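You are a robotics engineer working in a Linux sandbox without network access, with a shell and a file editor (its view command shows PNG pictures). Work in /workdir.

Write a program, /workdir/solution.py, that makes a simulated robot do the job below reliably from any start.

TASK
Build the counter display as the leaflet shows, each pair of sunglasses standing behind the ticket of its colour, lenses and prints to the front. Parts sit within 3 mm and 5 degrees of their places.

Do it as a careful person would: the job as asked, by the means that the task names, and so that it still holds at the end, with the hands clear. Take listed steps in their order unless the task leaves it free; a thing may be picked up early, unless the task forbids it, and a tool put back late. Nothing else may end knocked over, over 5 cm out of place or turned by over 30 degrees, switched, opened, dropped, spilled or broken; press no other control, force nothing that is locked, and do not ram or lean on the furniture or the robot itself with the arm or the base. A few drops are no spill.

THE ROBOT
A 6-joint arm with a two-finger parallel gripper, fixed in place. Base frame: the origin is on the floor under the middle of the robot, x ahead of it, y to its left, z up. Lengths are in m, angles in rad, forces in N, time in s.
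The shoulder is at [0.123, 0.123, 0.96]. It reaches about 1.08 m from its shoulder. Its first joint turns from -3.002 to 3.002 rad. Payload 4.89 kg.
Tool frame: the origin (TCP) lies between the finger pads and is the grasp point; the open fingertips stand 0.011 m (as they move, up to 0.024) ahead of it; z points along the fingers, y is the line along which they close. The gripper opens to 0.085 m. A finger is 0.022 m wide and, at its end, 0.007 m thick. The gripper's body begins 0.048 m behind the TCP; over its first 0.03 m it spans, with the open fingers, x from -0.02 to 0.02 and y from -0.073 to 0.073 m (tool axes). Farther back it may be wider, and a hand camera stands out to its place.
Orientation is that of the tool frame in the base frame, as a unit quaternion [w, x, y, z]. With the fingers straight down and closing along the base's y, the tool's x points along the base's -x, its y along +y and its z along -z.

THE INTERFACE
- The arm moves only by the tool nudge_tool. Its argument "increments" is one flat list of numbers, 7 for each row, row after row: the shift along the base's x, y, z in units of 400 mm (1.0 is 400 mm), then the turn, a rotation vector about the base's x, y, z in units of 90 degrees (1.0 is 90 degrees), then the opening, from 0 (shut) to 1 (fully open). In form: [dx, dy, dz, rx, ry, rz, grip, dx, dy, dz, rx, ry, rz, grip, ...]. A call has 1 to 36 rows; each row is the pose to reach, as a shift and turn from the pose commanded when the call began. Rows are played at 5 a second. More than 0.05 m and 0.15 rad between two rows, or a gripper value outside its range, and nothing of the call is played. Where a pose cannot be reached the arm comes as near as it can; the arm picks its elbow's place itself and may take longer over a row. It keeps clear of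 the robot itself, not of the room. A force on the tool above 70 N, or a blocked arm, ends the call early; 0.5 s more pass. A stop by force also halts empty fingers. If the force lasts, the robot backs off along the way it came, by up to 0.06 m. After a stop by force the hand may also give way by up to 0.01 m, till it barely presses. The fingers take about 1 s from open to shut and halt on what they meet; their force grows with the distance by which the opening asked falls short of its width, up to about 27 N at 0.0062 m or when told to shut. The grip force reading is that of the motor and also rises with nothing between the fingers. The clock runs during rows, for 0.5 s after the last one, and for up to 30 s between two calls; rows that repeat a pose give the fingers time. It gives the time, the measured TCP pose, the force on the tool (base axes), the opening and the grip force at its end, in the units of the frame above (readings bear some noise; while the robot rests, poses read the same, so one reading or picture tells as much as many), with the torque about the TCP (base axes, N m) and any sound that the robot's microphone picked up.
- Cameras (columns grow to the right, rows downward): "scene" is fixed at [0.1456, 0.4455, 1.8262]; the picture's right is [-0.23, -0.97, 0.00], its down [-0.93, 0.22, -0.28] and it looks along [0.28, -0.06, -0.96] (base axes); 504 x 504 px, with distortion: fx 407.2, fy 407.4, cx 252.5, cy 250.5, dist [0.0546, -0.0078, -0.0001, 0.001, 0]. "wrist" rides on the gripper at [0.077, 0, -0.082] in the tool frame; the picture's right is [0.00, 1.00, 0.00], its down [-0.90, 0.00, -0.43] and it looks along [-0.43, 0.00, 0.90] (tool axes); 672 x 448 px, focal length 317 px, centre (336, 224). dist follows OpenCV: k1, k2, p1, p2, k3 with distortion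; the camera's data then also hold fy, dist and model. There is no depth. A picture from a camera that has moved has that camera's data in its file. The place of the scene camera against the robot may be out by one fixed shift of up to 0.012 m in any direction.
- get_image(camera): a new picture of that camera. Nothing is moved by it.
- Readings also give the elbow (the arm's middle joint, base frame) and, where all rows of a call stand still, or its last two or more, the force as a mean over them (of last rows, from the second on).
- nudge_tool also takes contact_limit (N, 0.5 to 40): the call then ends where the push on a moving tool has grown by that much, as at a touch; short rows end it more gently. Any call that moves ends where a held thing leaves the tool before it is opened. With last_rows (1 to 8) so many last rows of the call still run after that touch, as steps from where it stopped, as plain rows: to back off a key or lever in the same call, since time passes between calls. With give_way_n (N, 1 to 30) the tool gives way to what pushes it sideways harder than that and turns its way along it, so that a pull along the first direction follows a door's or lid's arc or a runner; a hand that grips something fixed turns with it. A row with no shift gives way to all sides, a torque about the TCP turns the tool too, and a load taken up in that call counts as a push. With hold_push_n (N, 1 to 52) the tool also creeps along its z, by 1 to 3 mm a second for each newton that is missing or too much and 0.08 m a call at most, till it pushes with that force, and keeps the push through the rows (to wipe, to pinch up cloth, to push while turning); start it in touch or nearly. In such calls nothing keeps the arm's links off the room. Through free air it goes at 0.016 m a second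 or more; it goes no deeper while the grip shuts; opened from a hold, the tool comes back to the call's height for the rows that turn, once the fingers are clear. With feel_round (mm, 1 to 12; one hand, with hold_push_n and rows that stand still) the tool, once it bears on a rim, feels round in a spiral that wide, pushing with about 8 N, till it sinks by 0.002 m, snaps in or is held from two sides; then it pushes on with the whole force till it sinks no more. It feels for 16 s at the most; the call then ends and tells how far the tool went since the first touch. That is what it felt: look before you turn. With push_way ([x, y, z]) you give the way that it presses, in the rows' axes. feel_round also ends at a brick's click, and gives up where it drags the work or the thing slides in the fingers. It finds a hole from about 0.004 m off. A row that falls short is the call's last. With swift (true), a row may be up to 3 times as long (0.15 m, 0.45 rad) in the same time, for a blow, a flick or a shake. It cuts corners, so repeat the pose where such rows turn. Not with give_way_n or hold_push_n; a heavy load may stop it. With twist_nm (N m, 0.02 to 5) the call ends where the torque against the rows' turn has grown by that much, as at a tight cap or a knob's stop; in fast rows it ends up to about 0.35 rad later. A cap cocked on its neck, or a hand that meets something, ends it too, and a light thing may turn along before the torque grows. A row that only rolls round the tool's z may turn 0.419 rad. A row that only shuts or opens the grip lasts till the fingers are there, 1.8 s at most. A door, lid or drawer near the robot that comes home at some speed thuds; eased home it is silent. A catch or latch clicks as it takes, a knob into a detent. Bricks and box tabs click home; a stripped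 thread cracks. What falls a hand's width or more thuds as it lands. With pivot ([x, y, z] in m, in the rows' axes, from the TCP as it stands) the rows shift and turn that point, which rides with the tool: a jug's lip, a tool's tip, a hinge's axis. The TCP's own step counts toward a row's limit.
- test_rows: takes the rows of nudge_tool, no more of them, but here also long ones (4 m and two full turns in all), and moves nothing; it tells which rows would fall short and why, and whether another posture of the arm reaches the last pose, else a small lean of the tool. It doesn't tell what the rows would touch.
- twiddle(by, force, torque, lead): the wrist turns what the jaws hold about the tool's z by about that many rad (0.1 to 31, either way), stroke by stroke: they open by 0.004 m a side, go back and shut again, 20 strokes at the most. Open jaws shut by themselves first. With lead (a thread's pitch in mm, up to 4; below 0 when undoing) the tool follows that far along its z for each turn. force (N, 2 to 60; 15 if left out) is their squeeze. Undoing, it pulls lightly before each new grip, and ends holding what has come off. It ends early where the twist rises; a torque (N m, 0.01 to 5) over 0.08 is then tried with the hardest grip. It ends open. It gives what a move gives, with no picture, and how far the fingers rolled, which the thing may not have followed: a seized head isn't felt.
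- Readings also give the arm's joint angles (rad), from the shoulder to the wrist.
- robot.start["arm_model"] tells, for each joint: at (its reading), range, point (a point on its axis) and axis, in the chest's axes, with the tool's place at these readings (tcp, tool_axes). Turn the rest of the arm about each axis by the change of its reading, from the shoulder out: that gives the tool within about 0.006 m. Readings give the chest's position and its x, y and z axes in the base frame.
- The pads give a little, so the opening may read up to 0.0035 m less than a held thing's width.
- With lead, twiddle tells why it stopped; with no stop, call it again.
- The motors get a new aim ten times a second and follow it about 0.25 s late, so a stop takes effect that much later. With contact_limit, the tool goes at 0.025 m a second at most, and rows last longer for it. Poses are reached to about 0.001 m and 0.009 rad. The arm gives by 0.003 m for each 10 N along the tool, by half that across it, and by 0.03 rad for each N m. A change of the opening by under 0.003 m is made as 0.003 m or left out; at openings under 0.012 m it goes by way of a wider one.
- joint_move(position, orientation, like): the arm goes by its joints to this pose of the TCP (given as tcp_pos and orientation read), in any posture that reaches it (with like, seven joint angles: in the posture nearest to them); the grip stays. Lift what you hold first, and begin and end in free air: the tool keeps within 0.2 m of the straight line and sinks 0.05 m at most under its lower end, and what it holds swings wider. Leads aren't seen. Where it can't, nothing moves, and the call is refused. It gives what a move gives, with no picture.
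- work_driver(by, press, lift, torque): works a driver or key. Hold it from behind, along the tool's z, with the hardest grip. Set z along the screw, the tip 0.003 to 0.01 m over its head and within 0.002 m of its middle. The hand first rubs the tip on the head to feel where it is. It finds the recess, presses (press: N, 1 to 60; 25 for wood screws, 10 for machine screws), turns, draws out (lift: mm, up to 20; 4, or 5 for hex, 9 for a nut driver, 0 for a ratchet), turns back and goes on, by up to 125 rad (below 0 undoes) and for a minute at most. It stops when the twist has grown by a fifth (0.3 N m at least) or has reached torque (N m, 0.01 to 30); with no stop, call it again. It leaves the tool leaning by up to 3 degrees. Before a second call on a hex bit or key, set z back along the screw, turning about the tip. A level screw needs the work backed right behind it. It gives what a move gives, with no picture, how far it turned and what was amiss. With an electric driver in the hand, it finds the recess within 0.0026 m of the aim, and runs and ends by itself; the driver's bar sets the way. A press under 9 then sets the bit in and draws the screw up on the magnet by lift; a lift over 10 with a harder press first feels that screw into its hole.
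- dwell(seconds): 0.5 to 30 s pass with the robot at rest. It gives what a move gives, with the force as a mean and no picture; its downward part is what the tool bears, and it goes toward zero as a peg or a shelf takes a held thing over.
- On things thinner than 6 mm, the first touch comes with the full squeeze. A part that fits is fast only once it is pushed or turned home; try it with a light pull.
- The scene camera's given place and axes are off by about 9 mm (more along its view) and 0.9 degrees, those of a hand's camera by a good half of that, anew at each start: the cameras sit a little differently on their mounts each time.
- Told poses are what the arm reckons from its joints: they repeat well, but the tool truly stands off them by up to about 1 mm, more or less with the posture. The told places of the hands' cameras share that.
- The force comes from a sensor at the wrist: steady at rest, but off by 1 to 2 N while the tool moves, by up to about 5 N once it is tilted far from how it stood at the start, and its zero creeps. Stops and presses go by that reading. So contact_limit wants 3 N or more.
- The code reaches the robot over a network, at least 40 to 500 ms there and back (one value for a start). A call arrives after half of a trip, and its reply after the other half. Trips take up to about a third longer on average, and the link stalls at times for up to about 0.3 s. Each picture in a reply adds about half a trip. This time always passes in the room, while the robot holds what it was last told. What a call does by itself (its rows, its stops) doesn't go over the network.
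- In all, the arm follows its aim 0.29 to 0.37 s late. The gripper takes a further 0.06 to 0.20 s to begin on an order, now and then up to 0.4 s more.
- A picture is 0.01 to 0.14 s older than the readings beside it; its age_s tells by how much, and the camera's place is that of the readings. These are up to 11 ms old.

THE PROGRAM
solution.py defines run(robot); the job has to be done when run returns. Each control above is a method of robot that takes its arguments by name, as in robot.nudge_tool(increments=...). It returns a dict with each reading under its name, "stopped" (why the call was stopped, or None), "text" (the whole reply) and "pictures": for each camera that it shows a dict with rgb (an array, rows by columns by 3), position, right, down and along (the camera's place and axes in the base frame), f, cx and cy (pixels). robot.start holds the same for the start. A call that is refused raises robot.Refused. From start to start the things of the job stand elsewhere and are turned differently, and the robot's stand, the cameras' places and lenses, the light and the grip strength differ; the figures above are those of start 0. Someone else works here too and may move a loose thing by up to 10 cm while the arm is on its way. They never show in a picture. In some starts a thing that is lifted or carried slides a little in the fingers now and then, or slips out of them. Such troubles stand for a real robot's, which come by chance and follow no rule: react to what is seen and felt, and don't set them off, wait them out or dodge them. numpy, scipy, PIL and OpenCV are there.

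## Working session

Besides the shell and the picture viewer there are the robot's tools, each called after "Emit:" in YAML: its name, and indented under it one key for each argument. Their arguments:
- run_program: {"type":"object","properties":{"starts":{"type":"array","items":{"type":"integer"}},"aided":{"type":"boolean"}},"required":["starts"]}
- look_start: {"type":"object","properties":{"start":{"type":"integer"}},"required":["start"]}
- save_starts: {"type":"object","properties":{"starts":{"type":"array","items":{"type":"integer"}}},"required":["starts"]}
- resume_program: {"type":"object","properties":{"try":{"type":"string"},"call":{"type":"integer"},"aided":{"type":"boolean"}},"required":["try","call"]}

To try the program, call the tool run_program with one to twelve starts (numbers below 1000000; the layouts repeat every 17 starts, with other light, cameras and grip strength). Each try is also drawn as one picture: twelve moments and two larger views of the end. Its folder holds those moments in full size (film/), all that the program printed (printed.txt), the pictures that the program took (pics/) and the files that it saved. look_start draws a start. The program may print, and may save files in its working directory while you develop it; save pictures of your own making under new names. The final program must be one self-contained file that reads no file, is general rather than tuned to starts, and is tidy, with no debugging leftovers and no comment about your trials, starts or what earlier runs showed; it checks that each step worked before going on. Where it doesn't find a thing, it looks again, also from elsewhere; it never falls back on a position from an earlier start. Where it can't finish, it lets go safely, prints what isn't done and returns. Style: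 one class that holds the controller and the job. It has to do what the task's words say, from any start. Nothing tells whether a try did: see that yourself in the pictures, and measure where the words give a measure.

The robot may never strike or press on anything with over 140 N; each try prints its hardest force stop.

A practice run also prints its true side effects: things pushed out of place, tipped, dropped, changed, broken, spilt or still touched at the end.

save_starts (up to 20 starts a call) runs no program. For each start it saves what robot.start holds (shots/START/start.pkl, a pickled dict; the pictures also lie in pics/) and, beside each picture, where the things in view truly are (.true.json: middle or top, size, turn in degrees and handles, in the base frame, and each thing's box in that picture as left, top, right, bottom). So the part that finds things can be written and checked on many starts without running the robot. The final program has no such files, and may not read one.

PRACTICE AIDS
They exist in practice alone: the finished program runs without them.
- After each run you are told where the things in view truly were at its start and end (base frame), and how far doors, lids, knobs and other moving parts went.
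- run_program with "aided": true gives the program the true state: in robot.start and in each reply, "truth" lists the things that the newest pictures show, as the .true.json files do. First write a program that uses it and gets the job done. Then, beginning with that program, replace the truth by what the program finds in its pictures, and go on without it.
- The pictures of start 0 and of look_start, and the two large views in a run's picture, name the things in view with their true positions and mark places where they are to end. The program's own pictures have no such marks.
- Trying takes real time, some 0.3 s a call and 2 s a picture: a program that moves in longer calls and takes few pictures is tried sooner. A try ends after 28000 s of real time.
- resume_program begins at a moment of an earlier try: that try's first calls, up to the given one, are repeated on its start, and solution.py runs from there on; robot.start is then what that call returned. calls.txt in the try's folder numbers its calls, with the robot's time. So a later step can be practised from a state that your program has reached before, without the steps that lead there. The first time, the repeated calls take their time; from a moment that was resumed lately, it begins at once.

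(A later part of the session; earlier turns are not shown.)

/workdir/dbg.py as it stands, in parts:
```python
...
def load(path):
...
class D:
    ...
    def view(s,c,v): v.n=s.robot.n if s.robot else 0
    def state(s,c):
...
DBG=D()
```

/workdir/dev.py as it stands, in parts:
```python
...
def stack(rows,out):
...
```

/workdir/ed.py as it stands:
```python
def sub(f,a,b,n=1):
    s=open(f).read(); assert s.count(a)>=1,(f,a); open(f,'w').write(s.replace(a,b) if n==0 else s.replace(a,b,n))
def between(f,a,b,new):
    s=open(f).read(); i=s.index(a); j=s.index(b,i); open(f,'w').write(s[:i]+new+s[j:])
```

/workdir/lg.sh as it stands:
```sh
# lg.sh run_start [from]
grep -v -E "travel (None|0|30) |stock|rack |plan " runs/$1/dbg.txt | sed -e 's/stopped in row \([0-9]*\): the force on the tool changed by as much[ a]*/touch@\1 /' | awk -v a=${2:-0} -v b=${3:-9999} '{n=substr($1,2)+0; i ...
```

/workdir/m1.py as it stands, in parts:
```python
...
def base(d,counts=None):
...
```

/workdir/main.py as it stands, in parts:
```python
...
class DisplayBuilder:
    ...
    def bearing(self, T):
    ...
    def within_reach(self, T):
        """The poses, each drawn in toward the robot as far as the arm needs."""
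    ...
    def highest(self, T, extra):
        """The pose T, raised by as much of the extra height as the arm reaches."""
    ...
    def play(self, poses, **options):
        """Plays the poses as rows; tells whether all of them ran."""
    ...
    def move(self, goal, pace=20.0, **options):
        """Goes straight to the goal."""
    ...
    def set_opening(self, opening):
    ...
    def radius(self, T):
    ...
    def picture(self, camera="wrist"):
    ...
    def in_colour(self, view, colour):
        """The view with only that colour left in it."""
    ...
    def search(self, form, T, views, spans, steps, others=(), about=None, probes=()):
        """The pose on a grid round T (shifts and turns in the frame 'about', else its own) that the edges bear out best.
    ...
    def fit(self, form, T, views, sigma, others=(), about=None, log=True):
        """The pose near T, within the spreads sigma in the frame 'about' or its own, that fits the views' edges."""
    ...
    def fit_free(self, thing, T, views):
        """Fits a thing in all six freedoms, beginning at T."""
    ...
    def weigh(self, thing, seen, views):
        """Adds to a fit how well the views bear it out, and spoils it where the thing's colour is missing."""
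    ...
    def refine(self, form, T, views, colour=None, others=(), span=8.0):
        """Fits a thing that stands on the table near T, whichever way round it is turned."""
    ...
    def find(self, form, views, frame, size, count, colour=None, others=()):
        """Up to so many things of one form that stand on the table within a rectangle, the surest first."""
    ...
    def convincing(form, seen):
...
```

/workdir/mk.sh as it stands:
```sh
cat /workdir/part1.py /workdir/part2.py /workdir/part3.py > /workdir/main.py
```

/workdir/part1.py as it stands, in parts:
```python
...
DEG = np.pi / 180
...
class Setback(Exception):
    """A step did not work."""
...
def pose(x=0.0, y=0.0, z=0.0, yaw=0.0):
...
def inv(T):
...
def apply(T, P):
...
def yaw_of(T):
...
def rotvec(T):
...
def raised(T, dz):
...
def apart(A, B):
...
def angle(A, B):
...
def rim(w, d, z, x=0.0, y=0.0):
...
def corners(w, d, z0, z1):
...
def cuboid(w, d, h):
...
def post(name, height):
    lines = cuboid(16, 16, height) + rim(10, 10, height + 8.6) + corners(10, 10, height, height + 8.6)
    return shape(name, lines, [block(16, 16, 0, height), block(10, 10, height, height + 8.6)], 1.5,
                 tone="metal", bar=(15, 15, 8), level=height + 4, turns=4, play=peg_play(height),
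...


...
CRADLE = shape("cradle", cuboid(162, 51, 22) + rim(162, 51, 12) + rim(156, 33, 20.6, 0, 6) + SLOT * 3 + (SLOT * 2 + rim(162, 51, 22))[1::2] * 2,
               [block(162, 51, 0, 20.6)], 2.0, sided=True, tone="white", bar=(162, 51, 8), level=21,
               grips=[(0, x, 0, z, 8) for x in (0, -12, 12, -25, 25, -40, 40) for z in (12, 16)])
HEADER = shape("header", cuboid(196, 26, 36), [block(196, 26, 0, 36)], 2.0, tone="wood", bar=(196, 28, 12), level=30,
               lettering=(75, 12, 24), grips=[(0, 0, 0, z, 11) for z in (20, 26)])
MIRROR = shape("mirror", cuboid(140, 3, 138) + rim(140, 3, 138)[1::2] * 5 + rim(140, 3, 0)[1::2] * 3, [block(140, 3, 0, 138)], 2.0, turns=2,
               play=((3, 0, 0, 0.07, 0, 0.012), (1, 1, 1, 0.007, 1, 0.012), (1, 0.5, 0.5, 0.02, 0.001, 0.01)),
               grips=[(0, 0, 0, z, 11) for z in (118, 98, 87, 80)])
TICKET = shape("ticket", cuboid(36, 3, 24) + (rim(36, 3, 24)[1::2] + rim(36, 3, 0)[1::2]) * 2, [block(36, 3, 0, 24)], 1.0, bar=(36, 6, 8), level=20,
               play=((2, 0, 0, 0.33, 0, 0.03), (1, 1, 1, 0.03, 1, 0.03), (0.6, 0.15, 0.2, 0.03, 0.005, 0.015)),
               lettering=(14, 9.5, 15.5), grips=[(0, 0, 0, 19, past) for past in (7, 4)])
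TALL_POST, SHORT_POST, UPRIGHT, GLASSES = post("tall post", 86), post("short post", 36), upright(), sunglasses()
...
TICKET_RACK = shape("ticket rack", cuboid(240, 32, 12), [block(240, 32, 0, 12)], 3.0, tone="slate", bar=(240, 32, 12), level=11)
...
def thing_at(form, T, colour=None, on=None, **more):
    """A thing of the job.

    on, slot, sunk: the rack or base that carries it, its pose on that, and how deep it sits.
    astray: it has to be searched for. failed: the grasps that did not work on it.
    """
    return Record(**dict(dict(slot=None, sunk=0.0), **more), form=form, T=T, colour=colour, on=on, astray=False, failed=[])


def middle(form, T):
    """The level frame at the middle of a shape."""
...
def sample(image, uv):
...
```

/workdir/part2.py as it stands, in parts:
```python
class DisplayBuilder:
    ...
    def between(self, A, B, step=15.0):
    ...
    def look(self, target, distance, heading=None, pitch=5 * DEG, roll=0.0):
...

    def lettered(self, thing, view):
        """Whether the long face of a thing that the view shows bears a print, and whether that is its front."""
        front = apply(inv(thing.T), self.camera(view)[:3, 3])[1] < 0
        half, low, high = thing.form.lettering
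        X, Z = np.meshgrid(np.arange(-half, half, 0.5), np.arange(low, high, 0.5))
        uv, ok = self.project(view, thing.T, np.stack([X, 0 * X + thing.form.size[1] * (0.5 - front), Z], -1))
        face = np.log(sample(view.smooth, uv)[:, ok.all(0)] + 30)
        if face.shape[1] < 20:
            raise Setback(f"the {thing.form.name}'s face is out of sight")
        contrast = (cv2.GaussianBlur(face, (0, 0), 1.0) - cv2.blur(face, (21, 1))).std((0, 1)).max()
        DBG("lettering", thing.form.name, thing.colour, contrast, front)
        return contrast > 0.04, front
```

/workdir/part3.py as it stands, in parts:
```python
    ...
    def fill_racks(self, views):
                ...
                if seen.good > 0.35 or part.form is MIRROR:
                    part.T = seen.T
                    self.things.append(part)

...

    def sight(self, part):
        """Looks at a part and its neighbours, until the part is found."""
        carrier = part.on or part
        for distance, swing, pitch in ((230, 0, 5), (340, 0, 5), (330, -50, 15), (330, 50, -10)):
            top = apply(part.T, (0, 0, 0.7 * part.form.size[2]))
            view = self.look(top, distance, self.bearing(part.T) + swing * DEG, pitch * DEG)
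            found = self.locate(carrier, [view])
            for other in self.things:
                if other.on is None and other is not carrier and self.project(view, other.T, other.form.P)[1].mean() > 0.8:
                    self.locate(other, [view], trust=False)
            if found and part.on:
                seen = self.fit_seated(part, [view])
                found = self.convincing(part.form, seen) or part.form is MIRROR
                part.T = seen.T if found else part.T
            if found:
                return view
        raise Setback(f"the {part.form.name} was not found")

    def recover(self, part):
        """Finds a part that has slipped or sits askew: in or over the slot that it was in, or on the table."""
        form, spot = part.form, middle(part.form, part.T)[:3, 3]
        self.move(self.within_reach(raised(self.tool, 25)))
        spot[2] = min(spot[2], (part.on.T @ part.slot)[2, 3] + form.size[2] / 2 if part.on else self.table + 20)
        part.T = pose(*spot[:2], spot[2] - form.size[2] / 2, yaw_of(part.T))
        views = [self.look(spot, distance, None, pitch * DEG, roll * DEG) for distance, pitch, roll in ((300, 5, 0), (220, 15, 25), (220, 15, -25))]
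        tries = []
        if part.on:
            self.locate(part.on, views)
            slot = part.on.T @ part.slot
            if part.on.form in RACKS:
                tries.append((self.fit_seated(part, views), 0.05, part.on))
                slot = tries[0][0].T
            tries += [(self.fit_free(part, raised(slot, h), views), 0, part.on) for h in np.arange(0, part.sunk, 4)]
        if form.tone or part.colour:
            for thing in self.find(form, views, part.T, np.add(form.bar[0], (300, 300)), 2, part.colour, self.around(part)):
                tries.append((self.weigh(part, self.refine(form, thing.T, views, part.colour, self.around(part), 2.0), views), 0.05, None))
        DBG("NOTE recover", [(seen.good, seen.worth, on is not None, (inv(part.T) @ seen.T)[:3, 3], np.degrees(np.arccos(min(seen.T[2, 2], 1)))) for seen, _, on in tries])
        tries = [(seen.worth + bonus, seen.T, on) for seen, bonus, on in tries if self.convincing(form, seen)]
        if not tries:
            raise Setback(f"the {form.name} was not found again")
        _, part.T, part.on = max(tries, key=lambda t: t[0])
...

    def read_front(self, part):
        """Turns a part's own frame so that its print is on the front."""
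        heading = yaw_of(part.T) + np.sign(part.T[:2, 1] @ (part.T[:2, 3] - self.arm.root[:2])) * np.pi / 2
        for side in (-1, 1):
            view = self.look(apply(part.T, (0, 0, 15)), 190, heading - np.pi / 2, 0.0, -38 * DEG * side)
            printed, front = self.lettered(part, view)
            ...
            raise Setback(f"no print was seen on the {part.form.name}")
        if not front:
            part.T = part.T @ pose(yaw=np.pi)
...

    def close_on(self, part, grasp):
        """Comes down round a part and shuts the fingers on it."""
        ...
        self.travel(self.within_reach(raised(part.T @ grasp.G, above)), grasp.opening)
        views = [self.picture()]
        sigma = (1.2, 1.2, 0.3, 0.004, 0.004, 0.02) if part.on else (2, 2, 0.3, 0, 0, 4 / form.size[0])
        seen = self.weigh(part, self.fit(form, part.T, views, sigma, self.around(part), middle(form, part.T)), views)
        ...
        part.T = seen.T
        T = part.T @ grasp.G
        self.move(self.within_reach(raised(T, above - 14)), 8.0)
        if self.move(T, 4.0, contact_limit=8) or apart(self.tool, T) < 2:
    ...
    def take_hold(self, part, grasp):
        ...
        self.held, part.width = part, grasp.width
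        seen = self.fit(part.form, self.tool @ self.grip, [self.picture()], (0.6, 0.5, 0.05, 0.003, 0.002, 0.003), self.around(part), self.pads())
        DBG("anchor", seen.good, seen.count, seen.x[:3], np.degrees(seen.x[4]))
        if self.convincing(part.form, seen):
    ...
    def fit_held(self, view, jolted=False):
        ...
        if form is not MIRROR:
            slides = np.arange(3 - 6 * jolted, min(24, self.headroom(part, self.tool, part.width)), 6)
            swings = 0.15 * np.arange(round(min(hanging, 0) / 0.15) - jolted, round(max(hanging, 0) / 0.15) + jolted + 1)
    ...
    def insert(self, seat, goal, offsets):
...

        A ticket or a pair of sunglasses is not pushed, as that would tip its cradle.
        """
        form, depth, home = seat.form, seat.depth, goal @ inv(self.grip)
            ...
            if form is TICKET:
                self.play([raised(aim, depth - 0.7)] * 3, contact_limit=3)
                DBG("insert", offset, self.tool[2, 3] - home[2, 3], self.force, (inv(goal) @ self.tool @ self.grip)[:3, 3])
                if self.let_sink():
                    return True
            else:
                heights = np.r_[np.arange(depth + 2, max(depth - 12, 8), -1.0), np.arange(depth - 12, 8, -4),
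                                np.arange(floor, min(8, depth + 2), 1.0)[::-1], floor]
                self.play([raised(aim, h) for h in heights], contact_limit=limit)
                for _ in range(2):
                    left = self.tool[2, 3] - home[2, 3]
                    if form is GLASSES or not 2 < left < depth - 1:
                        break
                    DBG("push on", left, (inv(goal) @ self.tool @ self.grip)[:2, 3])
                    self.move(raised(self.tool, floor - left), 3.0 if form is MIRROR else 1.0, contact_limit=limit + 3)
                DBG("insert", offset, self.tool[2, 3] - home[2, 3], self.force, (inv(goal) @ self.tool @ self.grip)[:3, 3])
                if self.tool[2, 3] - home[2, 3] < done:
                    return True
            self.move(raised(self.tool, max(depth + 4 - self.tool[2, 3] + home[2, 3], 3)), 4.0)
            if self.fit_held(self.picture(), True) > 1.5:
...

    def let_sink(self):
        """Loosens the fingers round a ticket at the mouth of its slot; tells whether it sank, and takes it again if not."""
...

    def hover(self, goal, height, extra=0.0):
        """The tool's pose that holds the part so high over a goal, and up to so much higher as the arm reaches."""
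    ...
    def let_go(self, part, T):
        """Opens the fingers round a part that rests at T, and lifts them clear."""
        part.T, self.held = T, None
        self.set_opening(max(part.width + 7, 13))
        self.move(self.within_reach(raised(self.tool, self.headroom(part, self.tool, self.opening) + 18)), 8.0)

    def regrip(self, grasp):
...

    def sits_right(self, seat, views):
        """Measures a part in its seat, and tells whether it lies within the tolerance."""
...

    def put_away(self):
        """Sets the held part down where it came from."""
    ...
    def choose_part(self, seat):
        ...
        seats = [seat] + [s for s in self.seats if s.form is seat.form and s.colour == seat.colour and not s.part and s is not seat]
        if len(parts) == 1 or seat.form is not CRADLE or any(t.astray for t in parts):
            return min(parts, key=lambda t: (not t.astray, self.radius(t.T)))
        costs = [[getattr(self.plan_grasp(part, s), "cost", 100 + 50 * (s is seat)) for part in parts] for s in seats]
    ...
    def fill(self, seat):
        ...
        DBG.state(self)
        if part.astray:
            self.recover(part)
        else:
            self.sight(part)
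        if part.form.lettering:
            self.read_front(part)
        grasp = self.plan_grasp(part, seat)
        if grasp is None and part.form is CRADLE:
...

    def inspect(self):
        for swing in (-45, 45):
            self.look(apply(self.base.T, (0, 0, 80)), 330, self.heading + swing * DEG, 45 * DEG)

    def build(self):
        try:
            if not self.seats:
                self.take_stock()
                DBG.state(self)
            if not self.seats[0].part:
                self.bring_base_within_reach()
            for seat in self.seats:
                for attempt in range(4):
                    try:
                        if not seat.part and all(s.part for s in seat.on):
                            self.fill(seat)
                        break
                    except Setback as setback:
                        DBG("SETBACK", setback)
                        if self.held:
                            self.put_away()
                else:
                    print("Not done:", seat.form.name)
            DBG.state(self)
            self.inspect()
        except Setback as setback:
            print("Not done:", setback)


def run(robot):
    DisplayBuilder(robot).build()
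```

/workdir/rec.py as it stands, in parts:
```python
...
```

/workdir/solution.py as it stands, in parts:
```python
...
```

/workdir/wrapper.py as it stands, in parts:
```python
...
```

```bash
cd /workdir && cat > e1.py <<'E'
from ed import *
sub('part1.py','''    lines = cuboid(16, 16, height) + rim(10, 10, height + 8.6) + corners(10, 10, height, height + 8.6)
''','''    top = rim(16, 16, height) + rim(10, 10, height + 8.6) + rim(7.2, 7.2, height + 10)
    lines = cuboid(16, 16, height) + top + corners(10, 10, height, height + 8.6)
''')
sub('part1.py','lettering=(75, 12, 24)','lettering=(75, 8, 28)')
sub('part1.py','lettering=(14, 9.5, 15.5)','lettering=(13, 6, 23)')
s=open('part2.py').read();s=s[:s.index('    def lettered(')]+'''    def lettered(self, thing, view):
        """How strongly upright strokes show on the long face of a thing that the view sees, and whether that is its front."""
        front = apply(inv(thing.T), self.camera(view)[:3, 3])[1] < 0
        half, low, high = thing.form.lettering
        X, Z = np.meshgrid(np.arange(-half, half, 0.5), np.arange(low, high, 0.5))
        uv, ok = self.project(view, thing.T, np.stack([X, 0 * X + thing.form.size[1] * (0.5 - front), Z], -1))
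        if ok.all(0).sum() < 20:
            return 0.0, front
        face = cv2.GaussianBlur(np.log(sample(view.smooth, uv)[:, ok.all(0)] + 30), (0, 0), 1.0)
        up, along = (np.linalg.norm(slope, axis=2) for slope in np.gradient(face, axis=(0, 1)))
        contrast = np.convolve(np.maximum(along - 0.2 * up, 0).mean(1), np.ones(6) / 6, "valid").max()
        DBG("lettering", thing.form.name, thing.colour, 1000 * contrast, front)
        return contrast, front

''';open('part2.py','w').write(s)
between('part3.py','        for side in (-1, 1):\n            view = self.look(apply(part.T, (0, 0, 15))','        if not front:','''        faces = (self.lettered(part, self.look(apply(part.T, (0, 0, 15)), 190, heading - np.pi / 2, 0.0, roll * DEG)) for roll in (38, -38))
        contrast, front = next(faces)
        if contrast < 0.03:
            other, side = next(faces)
            front ^= contrast < max(other * (side != front), 0.014)
''')
E
python3 e1.py && sh mk.sh; sh lg.sh 018_start36 130 152 | cut -c1-200;  python3 viz.py runs/018_start36 1 3 130:header 137:header 145:header
```

```text
#130 held header  (0.60 0.95 [0.00 0.03 0.15] 0.06) 
#133 held header  (0.51 0.89 [-0.00 -0.03 0.15] 0.08) 
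#135 held header  (0.50 0.95 [0.00 -0.07 0.15] 0.08) 
#135 base 0.83 210 [0.51 0.13 -0.19] -0.12
#135 carrier upright 0.68 240 [-0.28 0.33 0.10] [0.00 -0.19 0.24]
#135 carrier upright 1.00 19 [-2.30 0.05 0.37] [-0.02 0.24 -0.14]
#137 align [0.33 -0.22 0.10]
#138 align [-0.17 0.48 0.20]
#139 align [0.03 -0.72 0.00]
#140 align [0.13 0.78 -0.10]
#141   move touch@14 [0.23 -0.22 10.5] gap 26.0 F [-0.10 -0.30 0.70] ()
#141 push on 4.50 [0.41 0.13]
#142   move touch@9 [0.10 0.10 10.5] gap 26.0 F [-0.20 -0.20 0.80] ()
#142 push on 4.50 [0.42 0.27]
#143   move touch@9 [-0.30 -0.30 10.5] gap 26.0 F [0.20 -0.10 0.80] ()
#143 insert (0 0) 4.50 [0.20 -0.10 0.80] [0.38 -0.15 4.50]
#145 held header J (0.49 0.59 [-0.00 -0.62 0.57] -0.32) (0.58 0.99 [-0.60 -0.00 5.36] 0.83) SLID
#147 held header J (0.59 0.99 [-0.00 -0.00 -0.19] -0.39) 
#149 held header  (0.52 0.96 [-0.00 0.05 -0.32] -0.08) 
#151 held header  (0.48 0.89 [-0.00 0.01 -0.03] -0.12) 
#151 base 0.81 209 [-0.02 0.19 0.04] -0.01
#151 carrier upright 0.62 238 [-0.14 0.28 0.17] [0.00 -0.19 0.23]
#151 carrier upright 1.00 26 [-2.30 0.05 0.37] [-0.04 0.24 -0.16]Traceback (most recent call last):
  File "/workdir/viz.py", line 40, in <module>
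    ims=[overlay(c,V[int(a[0])],items(F,int(a[0]),(a[1] or '-') if len(a)>1 else None),s,25 if len(a)>1 else None) for a in specs]
                   ~^^^^^^^^^^^
KeyError: 137
```

```bash
cd /workdir && sh lg.sh 018_start36 152 165 | cut -c1-200; grep placed runs/018_start36/dbg.txt | head -4 | cut -c1-200; python3 tr.py 018_start36 "upright,header,sign" 135 145 151 162
```

```text
#153 align [0.07 0.49 -0.50]
#154 align [0.17 -0.61 0.50]
#155 align [-0.53 0.59 -0.10]
#156 align [0.17 -0.31 -0.30]
#157   move touch@19 [0.17 0.29 5.20] gap 26.0 F [0.10 -0.50 1.00] ()
#157 insert (0 0) -0.80 [0.10 -0.50 1.00] [-0.33 0.45 -0.81]
#162 base 0.66 723 [-0.04 -0.42 -0.14] 0.10
#162 placed header 563 (0.87 0.64 [-1.11 1.22 -1.31] [0.76 -0.10 -0.26]) (0.88 0.64 [-1.19 1.40 -2.20] [1.06 -0.52 -0.27])
#162 ===== tall post None [-85.0 16.0 6.00]
#164 moved? short post None 0.45 178 (1.68)
#164 grasp 5.03 [0.00 2.15 90.3] 8.00 38.0
#69 placed upright 534 (0.65 0.56 [0.37 0.25 -0.02] [0.04 -0.03 0.30]) (0.67 0.58 [0.16 3.12 2.13] [2.74 -0.38 -0.74])
#92 placed upright 533 (0.84 0.62 [-0.38 0.73 0.36] [0.12 0.13 0.04]) (0.82 0.63 [-0.20 3.11 1.34] [2.23 -0.02 0.27])
#116 placed mirror 465 (0.75 0.62 [-0.24 -0.32 -0.01] [-0.41 0.06 0.14]) (0.51 0.66 [-1.37 1.53 -7.40] [0.47 -2.69 -1.13])
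#162 placed header 563 (0.87 0.64 [-1.11 1.22 -1.31] [0.76 -0.10 -0.26]) (0.88 0.64 [-1.19 1.40 -2.20] [1.06 -0.52 -0.27])
```

```bash
cd /workdir && cat > e2.py <<'E'
from ed import *
f='part3.py'
between(f,'    def sight(self, part):','    def read_front(','''    def sight(self, part):
        """Looks at a part and its neighbours, until the part is found."""
        carrier = part.on or part
        for distance, swing, pitch in ((230, 0, 5), (340, 0, 5), (330, -50, 15), (330, 50, -10)):
            top = apply(part.T, (0, 0, 0.7 * part.form.size[2]))
            view = self.look(top, distance, self.bearing(part.T) + swing * DEG, pitch * DEG)
            found = self.locate(carrier, [view])
            for other in self.things:
                if other.on is None and other is not carrier and self.project(view, other.T, other.form.P)[1].mean() > 0.8:
                    self.locate(other, [view], trust=False)
            if found and part.on:
                seen = self.fit_seated(part, [view])
                found = self.convincing(part.form, seen) or part.form is MIRROR
                part.T = seen.T if found else part.T
            if found:
                return
        part.astray = True
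        raise Setback(f"the {part.form.name} was not found")

    def recover(self, part, seat):
        """Finds a part that has slipped or sits askew: in or over its seat or its rack's slot, or on the table."""
        form, spot = part.form, middle(part.form, part.T)[:3, 3]
        slots = [(self.base, seat.at, seat.depth)] + [part.home] * bool(part.home)
        slots = [(on, at, depth) for on, at, depth in slots if np.linalg.norm((on.T @ at)[:2, 3] - spot[:2]) < 120]
        spot[2] = max([self.table] + [(on.T @ at)[2, 3] for on, at, _ in slots]) + form.size[2] / 2
        part.T = pose(*spot[:2], spot[2] - form.size[2] / 2, yaw_of(part.T))
        self.move(self.highest(self.tool, 25))
        views = [self.look(spot, distance, None, pitch * DEG, roll * DEG) for distance, pitch, roll in ((300, 5, 0), (220, 15, 25), (220, 15, -25))]
        tries = []
        for on, at, depth in slots:
            self.locate(on, views)
            probe = thing_at(form, on.T @ at, part.colour, on, slot=at, sunk=depth)
            self.things[self.things.index(part)] = probe
            home = self.fit_placed(probe, views) if on is self.base else self.fit_seated(probe, views)
            tries.append((home, 0.05, on, at, depth))
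            if form is not MIRROR:
                tries += [(self.fit_free(probe, raised(home.T, h), views), 0, on, at, depth) for h in np.arange(0, depth + 1, 4)]
            self.things[self.things.index(probe)] = part
        if form.tone or part.colour:
            for thing in self.find(form, views, part.T, np.add(form.bar[0], (300, 300)), 2, part.colour, self.around(part)):
                seen = self.refine(form, thing.T, views, part.colour, self.around(part), 2.0)
                tries.append((self.weigh(part, seen, views), 0.05, None, None, 0))
        DBG("NOTE recover", [(seen.good, seen.worth, on and on.form.name, (inv(part.T) @ seen.T)[:3, 3], np.degrees(np.arccos(min(seen.T[2, 2], 1)))) for seen, _, on, *_ in tries])
        tries = [t for t in tries if self.convincing(form, t[0])]
        if not tries:
            raise Setback(f"the {form.name} was not found again")
        seen, _, part.on, part.slot, part.sunk = max(tries, key=lambda t: t[0].worth + t[1])
        part.T, part.astray = seen.T, False

''')
between(f,'        views = [self.picture()]\n        sigma = (1.2','        T = part.T @ grasp.G\n        self.move(self.within_reach(raised(T, above - 14))','''        self.fit_close(part, [self.picture()])
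''')
sub(f,'''    def close_on(self''','''    def fit_close(self, part, views):
        """Corrects a part's pose by a picture from just above it. A ticket is taken as upright in its rack's slot."""
        form, others = part.form, self.around(part)
        if part.on and part.on.form is TICKET_RACK:
            seen = self.fit(TICKET_RACK, part.on.T, views, (1.5, 1.5, 0.3, 0, 0, 0.01), self.around(part.on))
            self.shift(part.on, seen.T)
            found = self.convincing(TICKET_RACK, seen) and self.fit_seated(part, views).cover > 0.2
            seen.T = seen.T @ part.slot
        else:
            about, step = middle(form, part.T), min(2 / form.size[0], 0.1)
            sigma = (1.2, 1.2, 0.3, 0.004, 0.004, 0.02) if part.on else (2, 2, 0.3, 0, 0, 4 / form.size[0])
            starts = [part.T]
            if form is not MIRROR:
                starts.append(self.search(form, part.T, views, (3, 3, 0, 0, 0, 2 * step), (0.6, 0.6, 1, 1, 1, step), others, about)[0])
            seen = max((self.weigh(part, self.fit(form, T, views, sigma, others, about), views) for T in starts), key=lambda t: t.worth)
            found = self.convincing(form, seen) or form is MIRROR
        DBG("pregrasp", seen.good, seen.count, (inv(part.T) @ seen.T)[:3, 3], np.degrees(rotvec(inv(part.T) @ seen.T)))
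        if not found:
            raise Setback(f"the {form.name} is no longer where it was")
        part.T = seen.T

    def close_on(self''')
sub(f,'''        seen = self.fit(part.form, self.tool @ self.grip, [self.picture()], (0.6, 0.5, 0.05, 0.003, 0.002, 0.003), self.around(part), self.pads())
''','''        view, others = self.picture(), self.around(part)
        if part.form is TICKET:
            part.T = self.search(TICKET, part.T, [view, self.in_colour(view, part.colour)], (2.1, 0.6, 0, 0, 0, 0), (0.3, 0.3, 1, 1, 1, 1),
                                 others, self.pads(), [(2, 0, 0, 0, 0, 0)])[0]
        seen = self.fit(part.form, part.T, [view], (0.6, 0.5, 0.05, 0.003, 0.002, 0.003), others, self.pads())
''')
sub(f,'''        DBG("anchor", seen.good, seen.count, seen.x[:3], np.degrees(seen.x[4]))''','''        DBG("anchor", seen.good, seen.count, (inv(self.tool @ self.grip) @ seen.T)[:3, 3], np.degrees(seen.x[4]))''')
sub(f,'''np.arange(3 - 6 * jolted, min(24, self.headroom(part, self.tool, part.width)), 6)''','''np.arange(3 - 6 * jolted, np.clip(self.headroom(part, self.tool, part.width), 4, 24), 6)''')
sub(f,'''                self.play([raised(aim, depth - 0.7)] * 3, contact_limit=3)
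                DBG("insert", offset, self.tool[2, 3] - home[2, 3], self.force, (inv(goal) @ self.tool @ self.grip)[:3, 3])
                if self.let_sink():
                    return True
            else:
                heights = np.r_[np.arange(depth + 2, max(depth - 12, 8), -1.0), np.arange(depth - 12, 8, -4),
                                np.arange(floor, min(8, depth + 2), 1.0)[::-1], floor]
                self.play([raised(aim, h) for h in heights], contact_limit=limit)
                for _ in range(2):
                    left = self.tool[2, 3] - home[2, 3]
                    if form is GLASSES or not 2 < left < depth - 1:
                        break
                    DBG("push on", left, (inv(goal) @ self.tool @ self.grip)[:2, 3])
                    self.move(raised(self.tool, floor - left), 3.0 if form is MIRROR else 1.0, contact_limit=limit + 3)
                DBG("insert", offset, self.tool[2, 3] - home[2, 3], self.force, (inv(goal) @ self.tool @ self.grip)[:3, 3])
                if self.tool[2, 3] - home[2, 3] < done:
                    return True
''','''                self.play([raised(aim, depth - 0.7)] * 3, contact_limit=3)
                DBG("insert", offset, self.tool[2, 3] - home[2, 3], self.force, (inv(goal) @ self.tool @ self.grip)[:3, 3])
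                return True
            heights = np.r_[np.arange(depth + 2, max(depth - 12, 8), -1.0), np.arange(depth - 12, 8, -4),
                            np.arange(floor, min(8, depth + 2), 1.0)[::-1], floor]
            self.play([raised(aim, h) for h in heights], contact_limit=limit)
            for _ in range(2):
                left = self.tool[2, 3] - home[2, 3]
                if form is GLASSES or not 2 < left < depth - 1:
                    break
                DBG("push on", left, (inv(goal) @ self.tool @ self.grip)[:2, 3])
                self.move(raised(self.tool, floor - left), 3.0 if form is MIRROR else 1.0, contact_limit=limit + 3)
            DBG("insert", offset, self.tool[2, 3] - home[2, 3], self.force, (inv(goal) @ self.tool @ self.grip)[:3, 3])
            if self.tool[2, 3] - home[2, 3] < done:
                return True
''')
sub(f,'''        A ticket or a pair of sunglasses is not pushed, as that would tip its cradle.
''','''        A push would tip a cradle: sunglasses are only set down, and a ticket is left at its slot's mouth to sink in.
''')
between(f,'    def let_sink(self):','    def hover(','')
sub(f,'''        part.T, self.held = T, None
''','''        part.T, self.held = T, None
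        if part.form is TICKET:
            self.set_opening(part.width + 3.5)
''')
between(f,'    def sits_right(self','    def put_away(','''    def in_place(self, seat, T):
        """Whether a part at T lies within the tolerance of its seat, as far as the camera can tell."""
        ideal = self.base.T @ seat.at
        return apart(middle(seat.form, ideal), middle(seat.form, T)) < 3.3 and angle(ideal, T) < 4.5 * DEG

    def sits_right(self, seat, views):
        """Measures a part in its seat; tells whether it is in place, or at least not seen to be out of it."""
        part, ideal = seat.part, self.base.T @ seat.at
        seen = free = self.fit_placed(part, views)
        if seen.count < 30:
            return True
        if part.form is not MIRROR:
            free = max((self.fit_free(part, raised(seen.T, h), views) for h in (0, min(seat.depth, 10) / 2)), key=lambda fit: fit.worth)
        show = lambda s: (s.good, s.worth, (inv(middle(part.form, ideal)) @ middle(part.form, s.T))[:3, 3], np.degrees(rotvec(inv(ideal) @ s.T)))
        DBG("placed", part.form.name, seen.count, show(seen), show(free))
        if free.worth > seen.worth + 0.05:
            seen = free
        if self.convincing(part.form, seen):
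            part.T = seen.T
        return self.convincing(part.form, seen) and self.in_place(seat, seen.T)

    def check(self, seat):
        """Looks at a part in its seat from two sides."""
        part = seat.part
        views = [self.picture(), self.look(middle(part.form, part.T)[:3, 3], 170 + part.form.size[2] / 2, self.heading, 20 * DEG)]
        self.fit_base(views)
        for below in seat.on:
            if below.form is CRADLE and not self.sits_right(below, views):
                DBG("NOTE cradle off")
        if not self.sits_right(seat, views):
            DBG("NOTE askew")
            seat.part, part.astray = None, True
            raise Setback(f"the {part.form.name} does not sit right")

''')
sub(f,'''        if part.astray:
            self.recover(part)
        else:
            self.sight(part)
        if part.form.lettering:
            self.read_front(part)
''','''        if part.astray or part.on is self.base:
            self.recover(part, seat)
        else:
            self.sight(part)
        if part.on is self.base and self.in_place(seat, part.T):
            seat.part = part
            return
        if part.form.lettering and part.on is not self.base:
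            self.read_front(part)
        if part.on and part.on.form is TICKET_RACK:
            part.T = part.on.T @ part.slot
''')
sub(f,'''            return min(parts, key=lambda t: (not t.astray, self.radius(t.T)))''','''            return min(parts, key=lambda t: (not t.astray and t.on is not self.base, self.radius(t.T)))''')
sub(f,'''any(t.astray for t in parts)''','''any(t.astray or t.on for t in parts)''')
sub(f,'''                    part.T = seen.T
                    self.things.append(part)''','''                    part.T, part.home = seen.T, (rack, at, part.sunk)
                    self.things.append(part)''')
sub('part1.py','dict(slot=None, sunk=0.0)','dict(slot=None, sunk=0.0, home=None)')
sub('part1.py','''    astray: it has''','''    home: the same for the rack that it came from. astray: it has''')
between(f,'    def inspect(self):','def run(robot)','''    def inspect(self):
        """Looks the display over from three sides; gives the seats whose parts are not in place."""
        views = [self.look(apply(self.base.T, (0, 0, 80)), 300, self.heading + swing * DEG, pitch * DEG)
                 for swing, pitch in ((-45, 40), (0, 5), (45, 40))]
        self.fit_base(views)
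        return [seat for seat in self.seats if seat.part and not self.sits_right(seat, views)]

    def fill_seats(self):
        """Fills each empty seat whose carriers are in place, trying anew after a setback."""
        for seat in self.seats:
            for _ in range(5):
                if seat.part or not all(below.part for below in seat.on):
                    break
                try:
                    self.fill(seat)
                except Setback as setback:
                    DBG("SETBACK", setback)
                    seat.trouble = str(setback)
                    if self.held:
                        self.put_away()

    def build(self):
        try:
            if not self.seats:
                self.take_stock()
                DBG.state(self)
            if not self.seats[0].part:
                self.bring_base_within_reach()
            self.fill_seats()
            DBG.state(self)
            for seat in self.inspect():
                DBG("NOTE final", seat.form.name, seat.colour, seat.at[:2, 3])
            for seat in self.seats:
                if not seat.part:
                    print("Not done:", seat.form.name, seat.colour or "", getattr(seat, "trouble", ""))
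        except Setback as setback:
            print("Not done:", setback)


''')
E
python3 e2.py && sh mk.sh && python3 -c "import main" && cat > t11.py <<'E'
# replay sight + pregrasp on short posts / any form on the table against truth
from q1 import *
import re
name=sys.argv[1]
for d in sorted(glob.glob('runs/01[678]*')):
    ls=open(d+'/dbg.txt').read().split('\n');out=[]
    for i,l in enumerate(ls):
        if '===== '+name in l:
            n0=int(l.split()[0][1:]);pg=[int(m.split()[0][1:]) for m in ls[i:] if ' pregrasp' in m]
            if not pg: continue
            c,V,F,L=load(d,set(range(n0+1,pg[0]+1)));k=restore(d+'/state%d.pkl'%n0)
            for t in k.things: t.home=None
            seat=[s for s in k.seats if not s.part][0];part=k.choose_part(seat) if seat.form.name==name else None
            if part is None: continue
            def err(n):
                tr=L[n][2].get('truth') or [];tr=tr['things'] if isinstance(tr,dict) else tr
                tr=[t for t in tr if name in t['name']]
                if not tr: return '?'
                t=min(tr,key=lambda t:np.linalg.norm(np.array(t['centre'][:2])*1000-part.T[:2,3]))
                return '%.1f/%.0f'%(np.linalg.norm(np.array(t['centre'][:2])*1000-middle(part.form,part.T)[:2,3]),(np.degrees(yaw_of(part.T))-t['yaw']+45)%90-45)
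            ns=sorted(V);s='%d pre %s'%(n0,err(ns[0]))
            for n in ns[:-1]:
                ok=k.locate(part.on or part,[V[n]])
                if ok and part.on: part.T=k.fit_seated(part,[V[n]]).T
                s+=' %s'%(err(n) if ok else 'NF')
                if ok: break
            try: k.fit_close(part,[V[ns[-1]]]);s+=' -> '+err(ns[-1])
            except Setback: s+=' -> lost'
            out.append(s)
    if out: print(d[5:],' | '.join(out))
E
python3 t11.py "short post"
```

```text
016_start40 165 pre 0.7/-0 0.8/0 -> 1.1/1 | 188 pre 0.9/-1 0.8/-0 -> 0.9/-1
016_start41 177 pre 0.4/-0 0.6/-1 -> 0.6/-0 | 197 pre 0.5/2 0.4/-0 -> 0.6/-0
016_start42 164 pre 1.4/-0 1.3/-1 -> 0.5/2 | 184 pre 1.4/-0 1.5/-0 -> 1.5/0
017_start35 214 pre 0.5/0 0.9/-0 -> 1.2/0 | 234 pre 0.2/-6 0.3/-2 -> 1.3/1
017_start37 197 pre 0.4/1 0.5/-0 -> 0.9/2
017_start38 195 pre 0.4/-0 0.7/0 -> 0.8/-0 | 243 pre 0.9/-0 0.9/1 -> 0.7/1
017_start39 194 pre 0.4/0 0.2/1 -> 0.3/1 | 223 pre 0.5/1 0.1/-1 -> 0.5/-1
017_start42 169 pre 1.4/-0 1.2/-0 -> 0.9/-1 | 203 pre 1.4/-0 1.6/0 -> 1.5/-0
018_start34 182 pre 1.1/1 1.3/-1 -> 1.0/0 | 220 pre 1.5/-2 1.2/-1 -> 1.3/-1 | 224 pre 1.5/-24 1.3/-1 -> 0.8/-1 | 295 pre 1.0/0 3.1/-4 -> 0.9/1
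018_start35 208 pre 0.6/0 0.9/-2 -> 0.8/-0 | 231 pre 2.1/2 0.4/0 -> 1.2/1
018_start36 210 pre 0.7/-0 0.7/-0 -> 1.0/-1 | 234 pre 0.9/0 1.2/-0 -> 1.6/0
```

```bash
cd /workdir && cat > e3.py <<'E'
from ed import *
f='part3.py'
sub(f,'''        part.T = pose(*spot[:2], spot[2] - form.size[2] / 2, yaw_of(part.T))
        self.move(self.highest(self.tool, 25))''','''        part.T = lost = pose(*spot[:2], spot[2] - form.size[2] / 2, yaw_of(part.T))
        self.move(self.highest(self.tool, 25))''')
between(f,'            probe = thing_at(form','        if form.tone or part.colour:','''            part.T, part.on, part.slot = on.T @ at, on, at
            seated = self.fit_placed(part, views) if on is self.base else self.fit_seated(part, views)
            tries.append((seated, 0.05, on, at, depth))
            if form is not MIRROR:
                tries += [(self.fit_free(part, raised(seated.T, h), views), 0, on, at, depth) for h in np.arange(0, depth + 1, 4)]
        part.T, part.on = lost, None
''')
E
python3 e3.py && sh mk.sh && python3 -c "import main" && cp wrapper.py solution.py && ls resume.txt
```

```text
ls: cannot access 'resume.txt': No such file or directory
```

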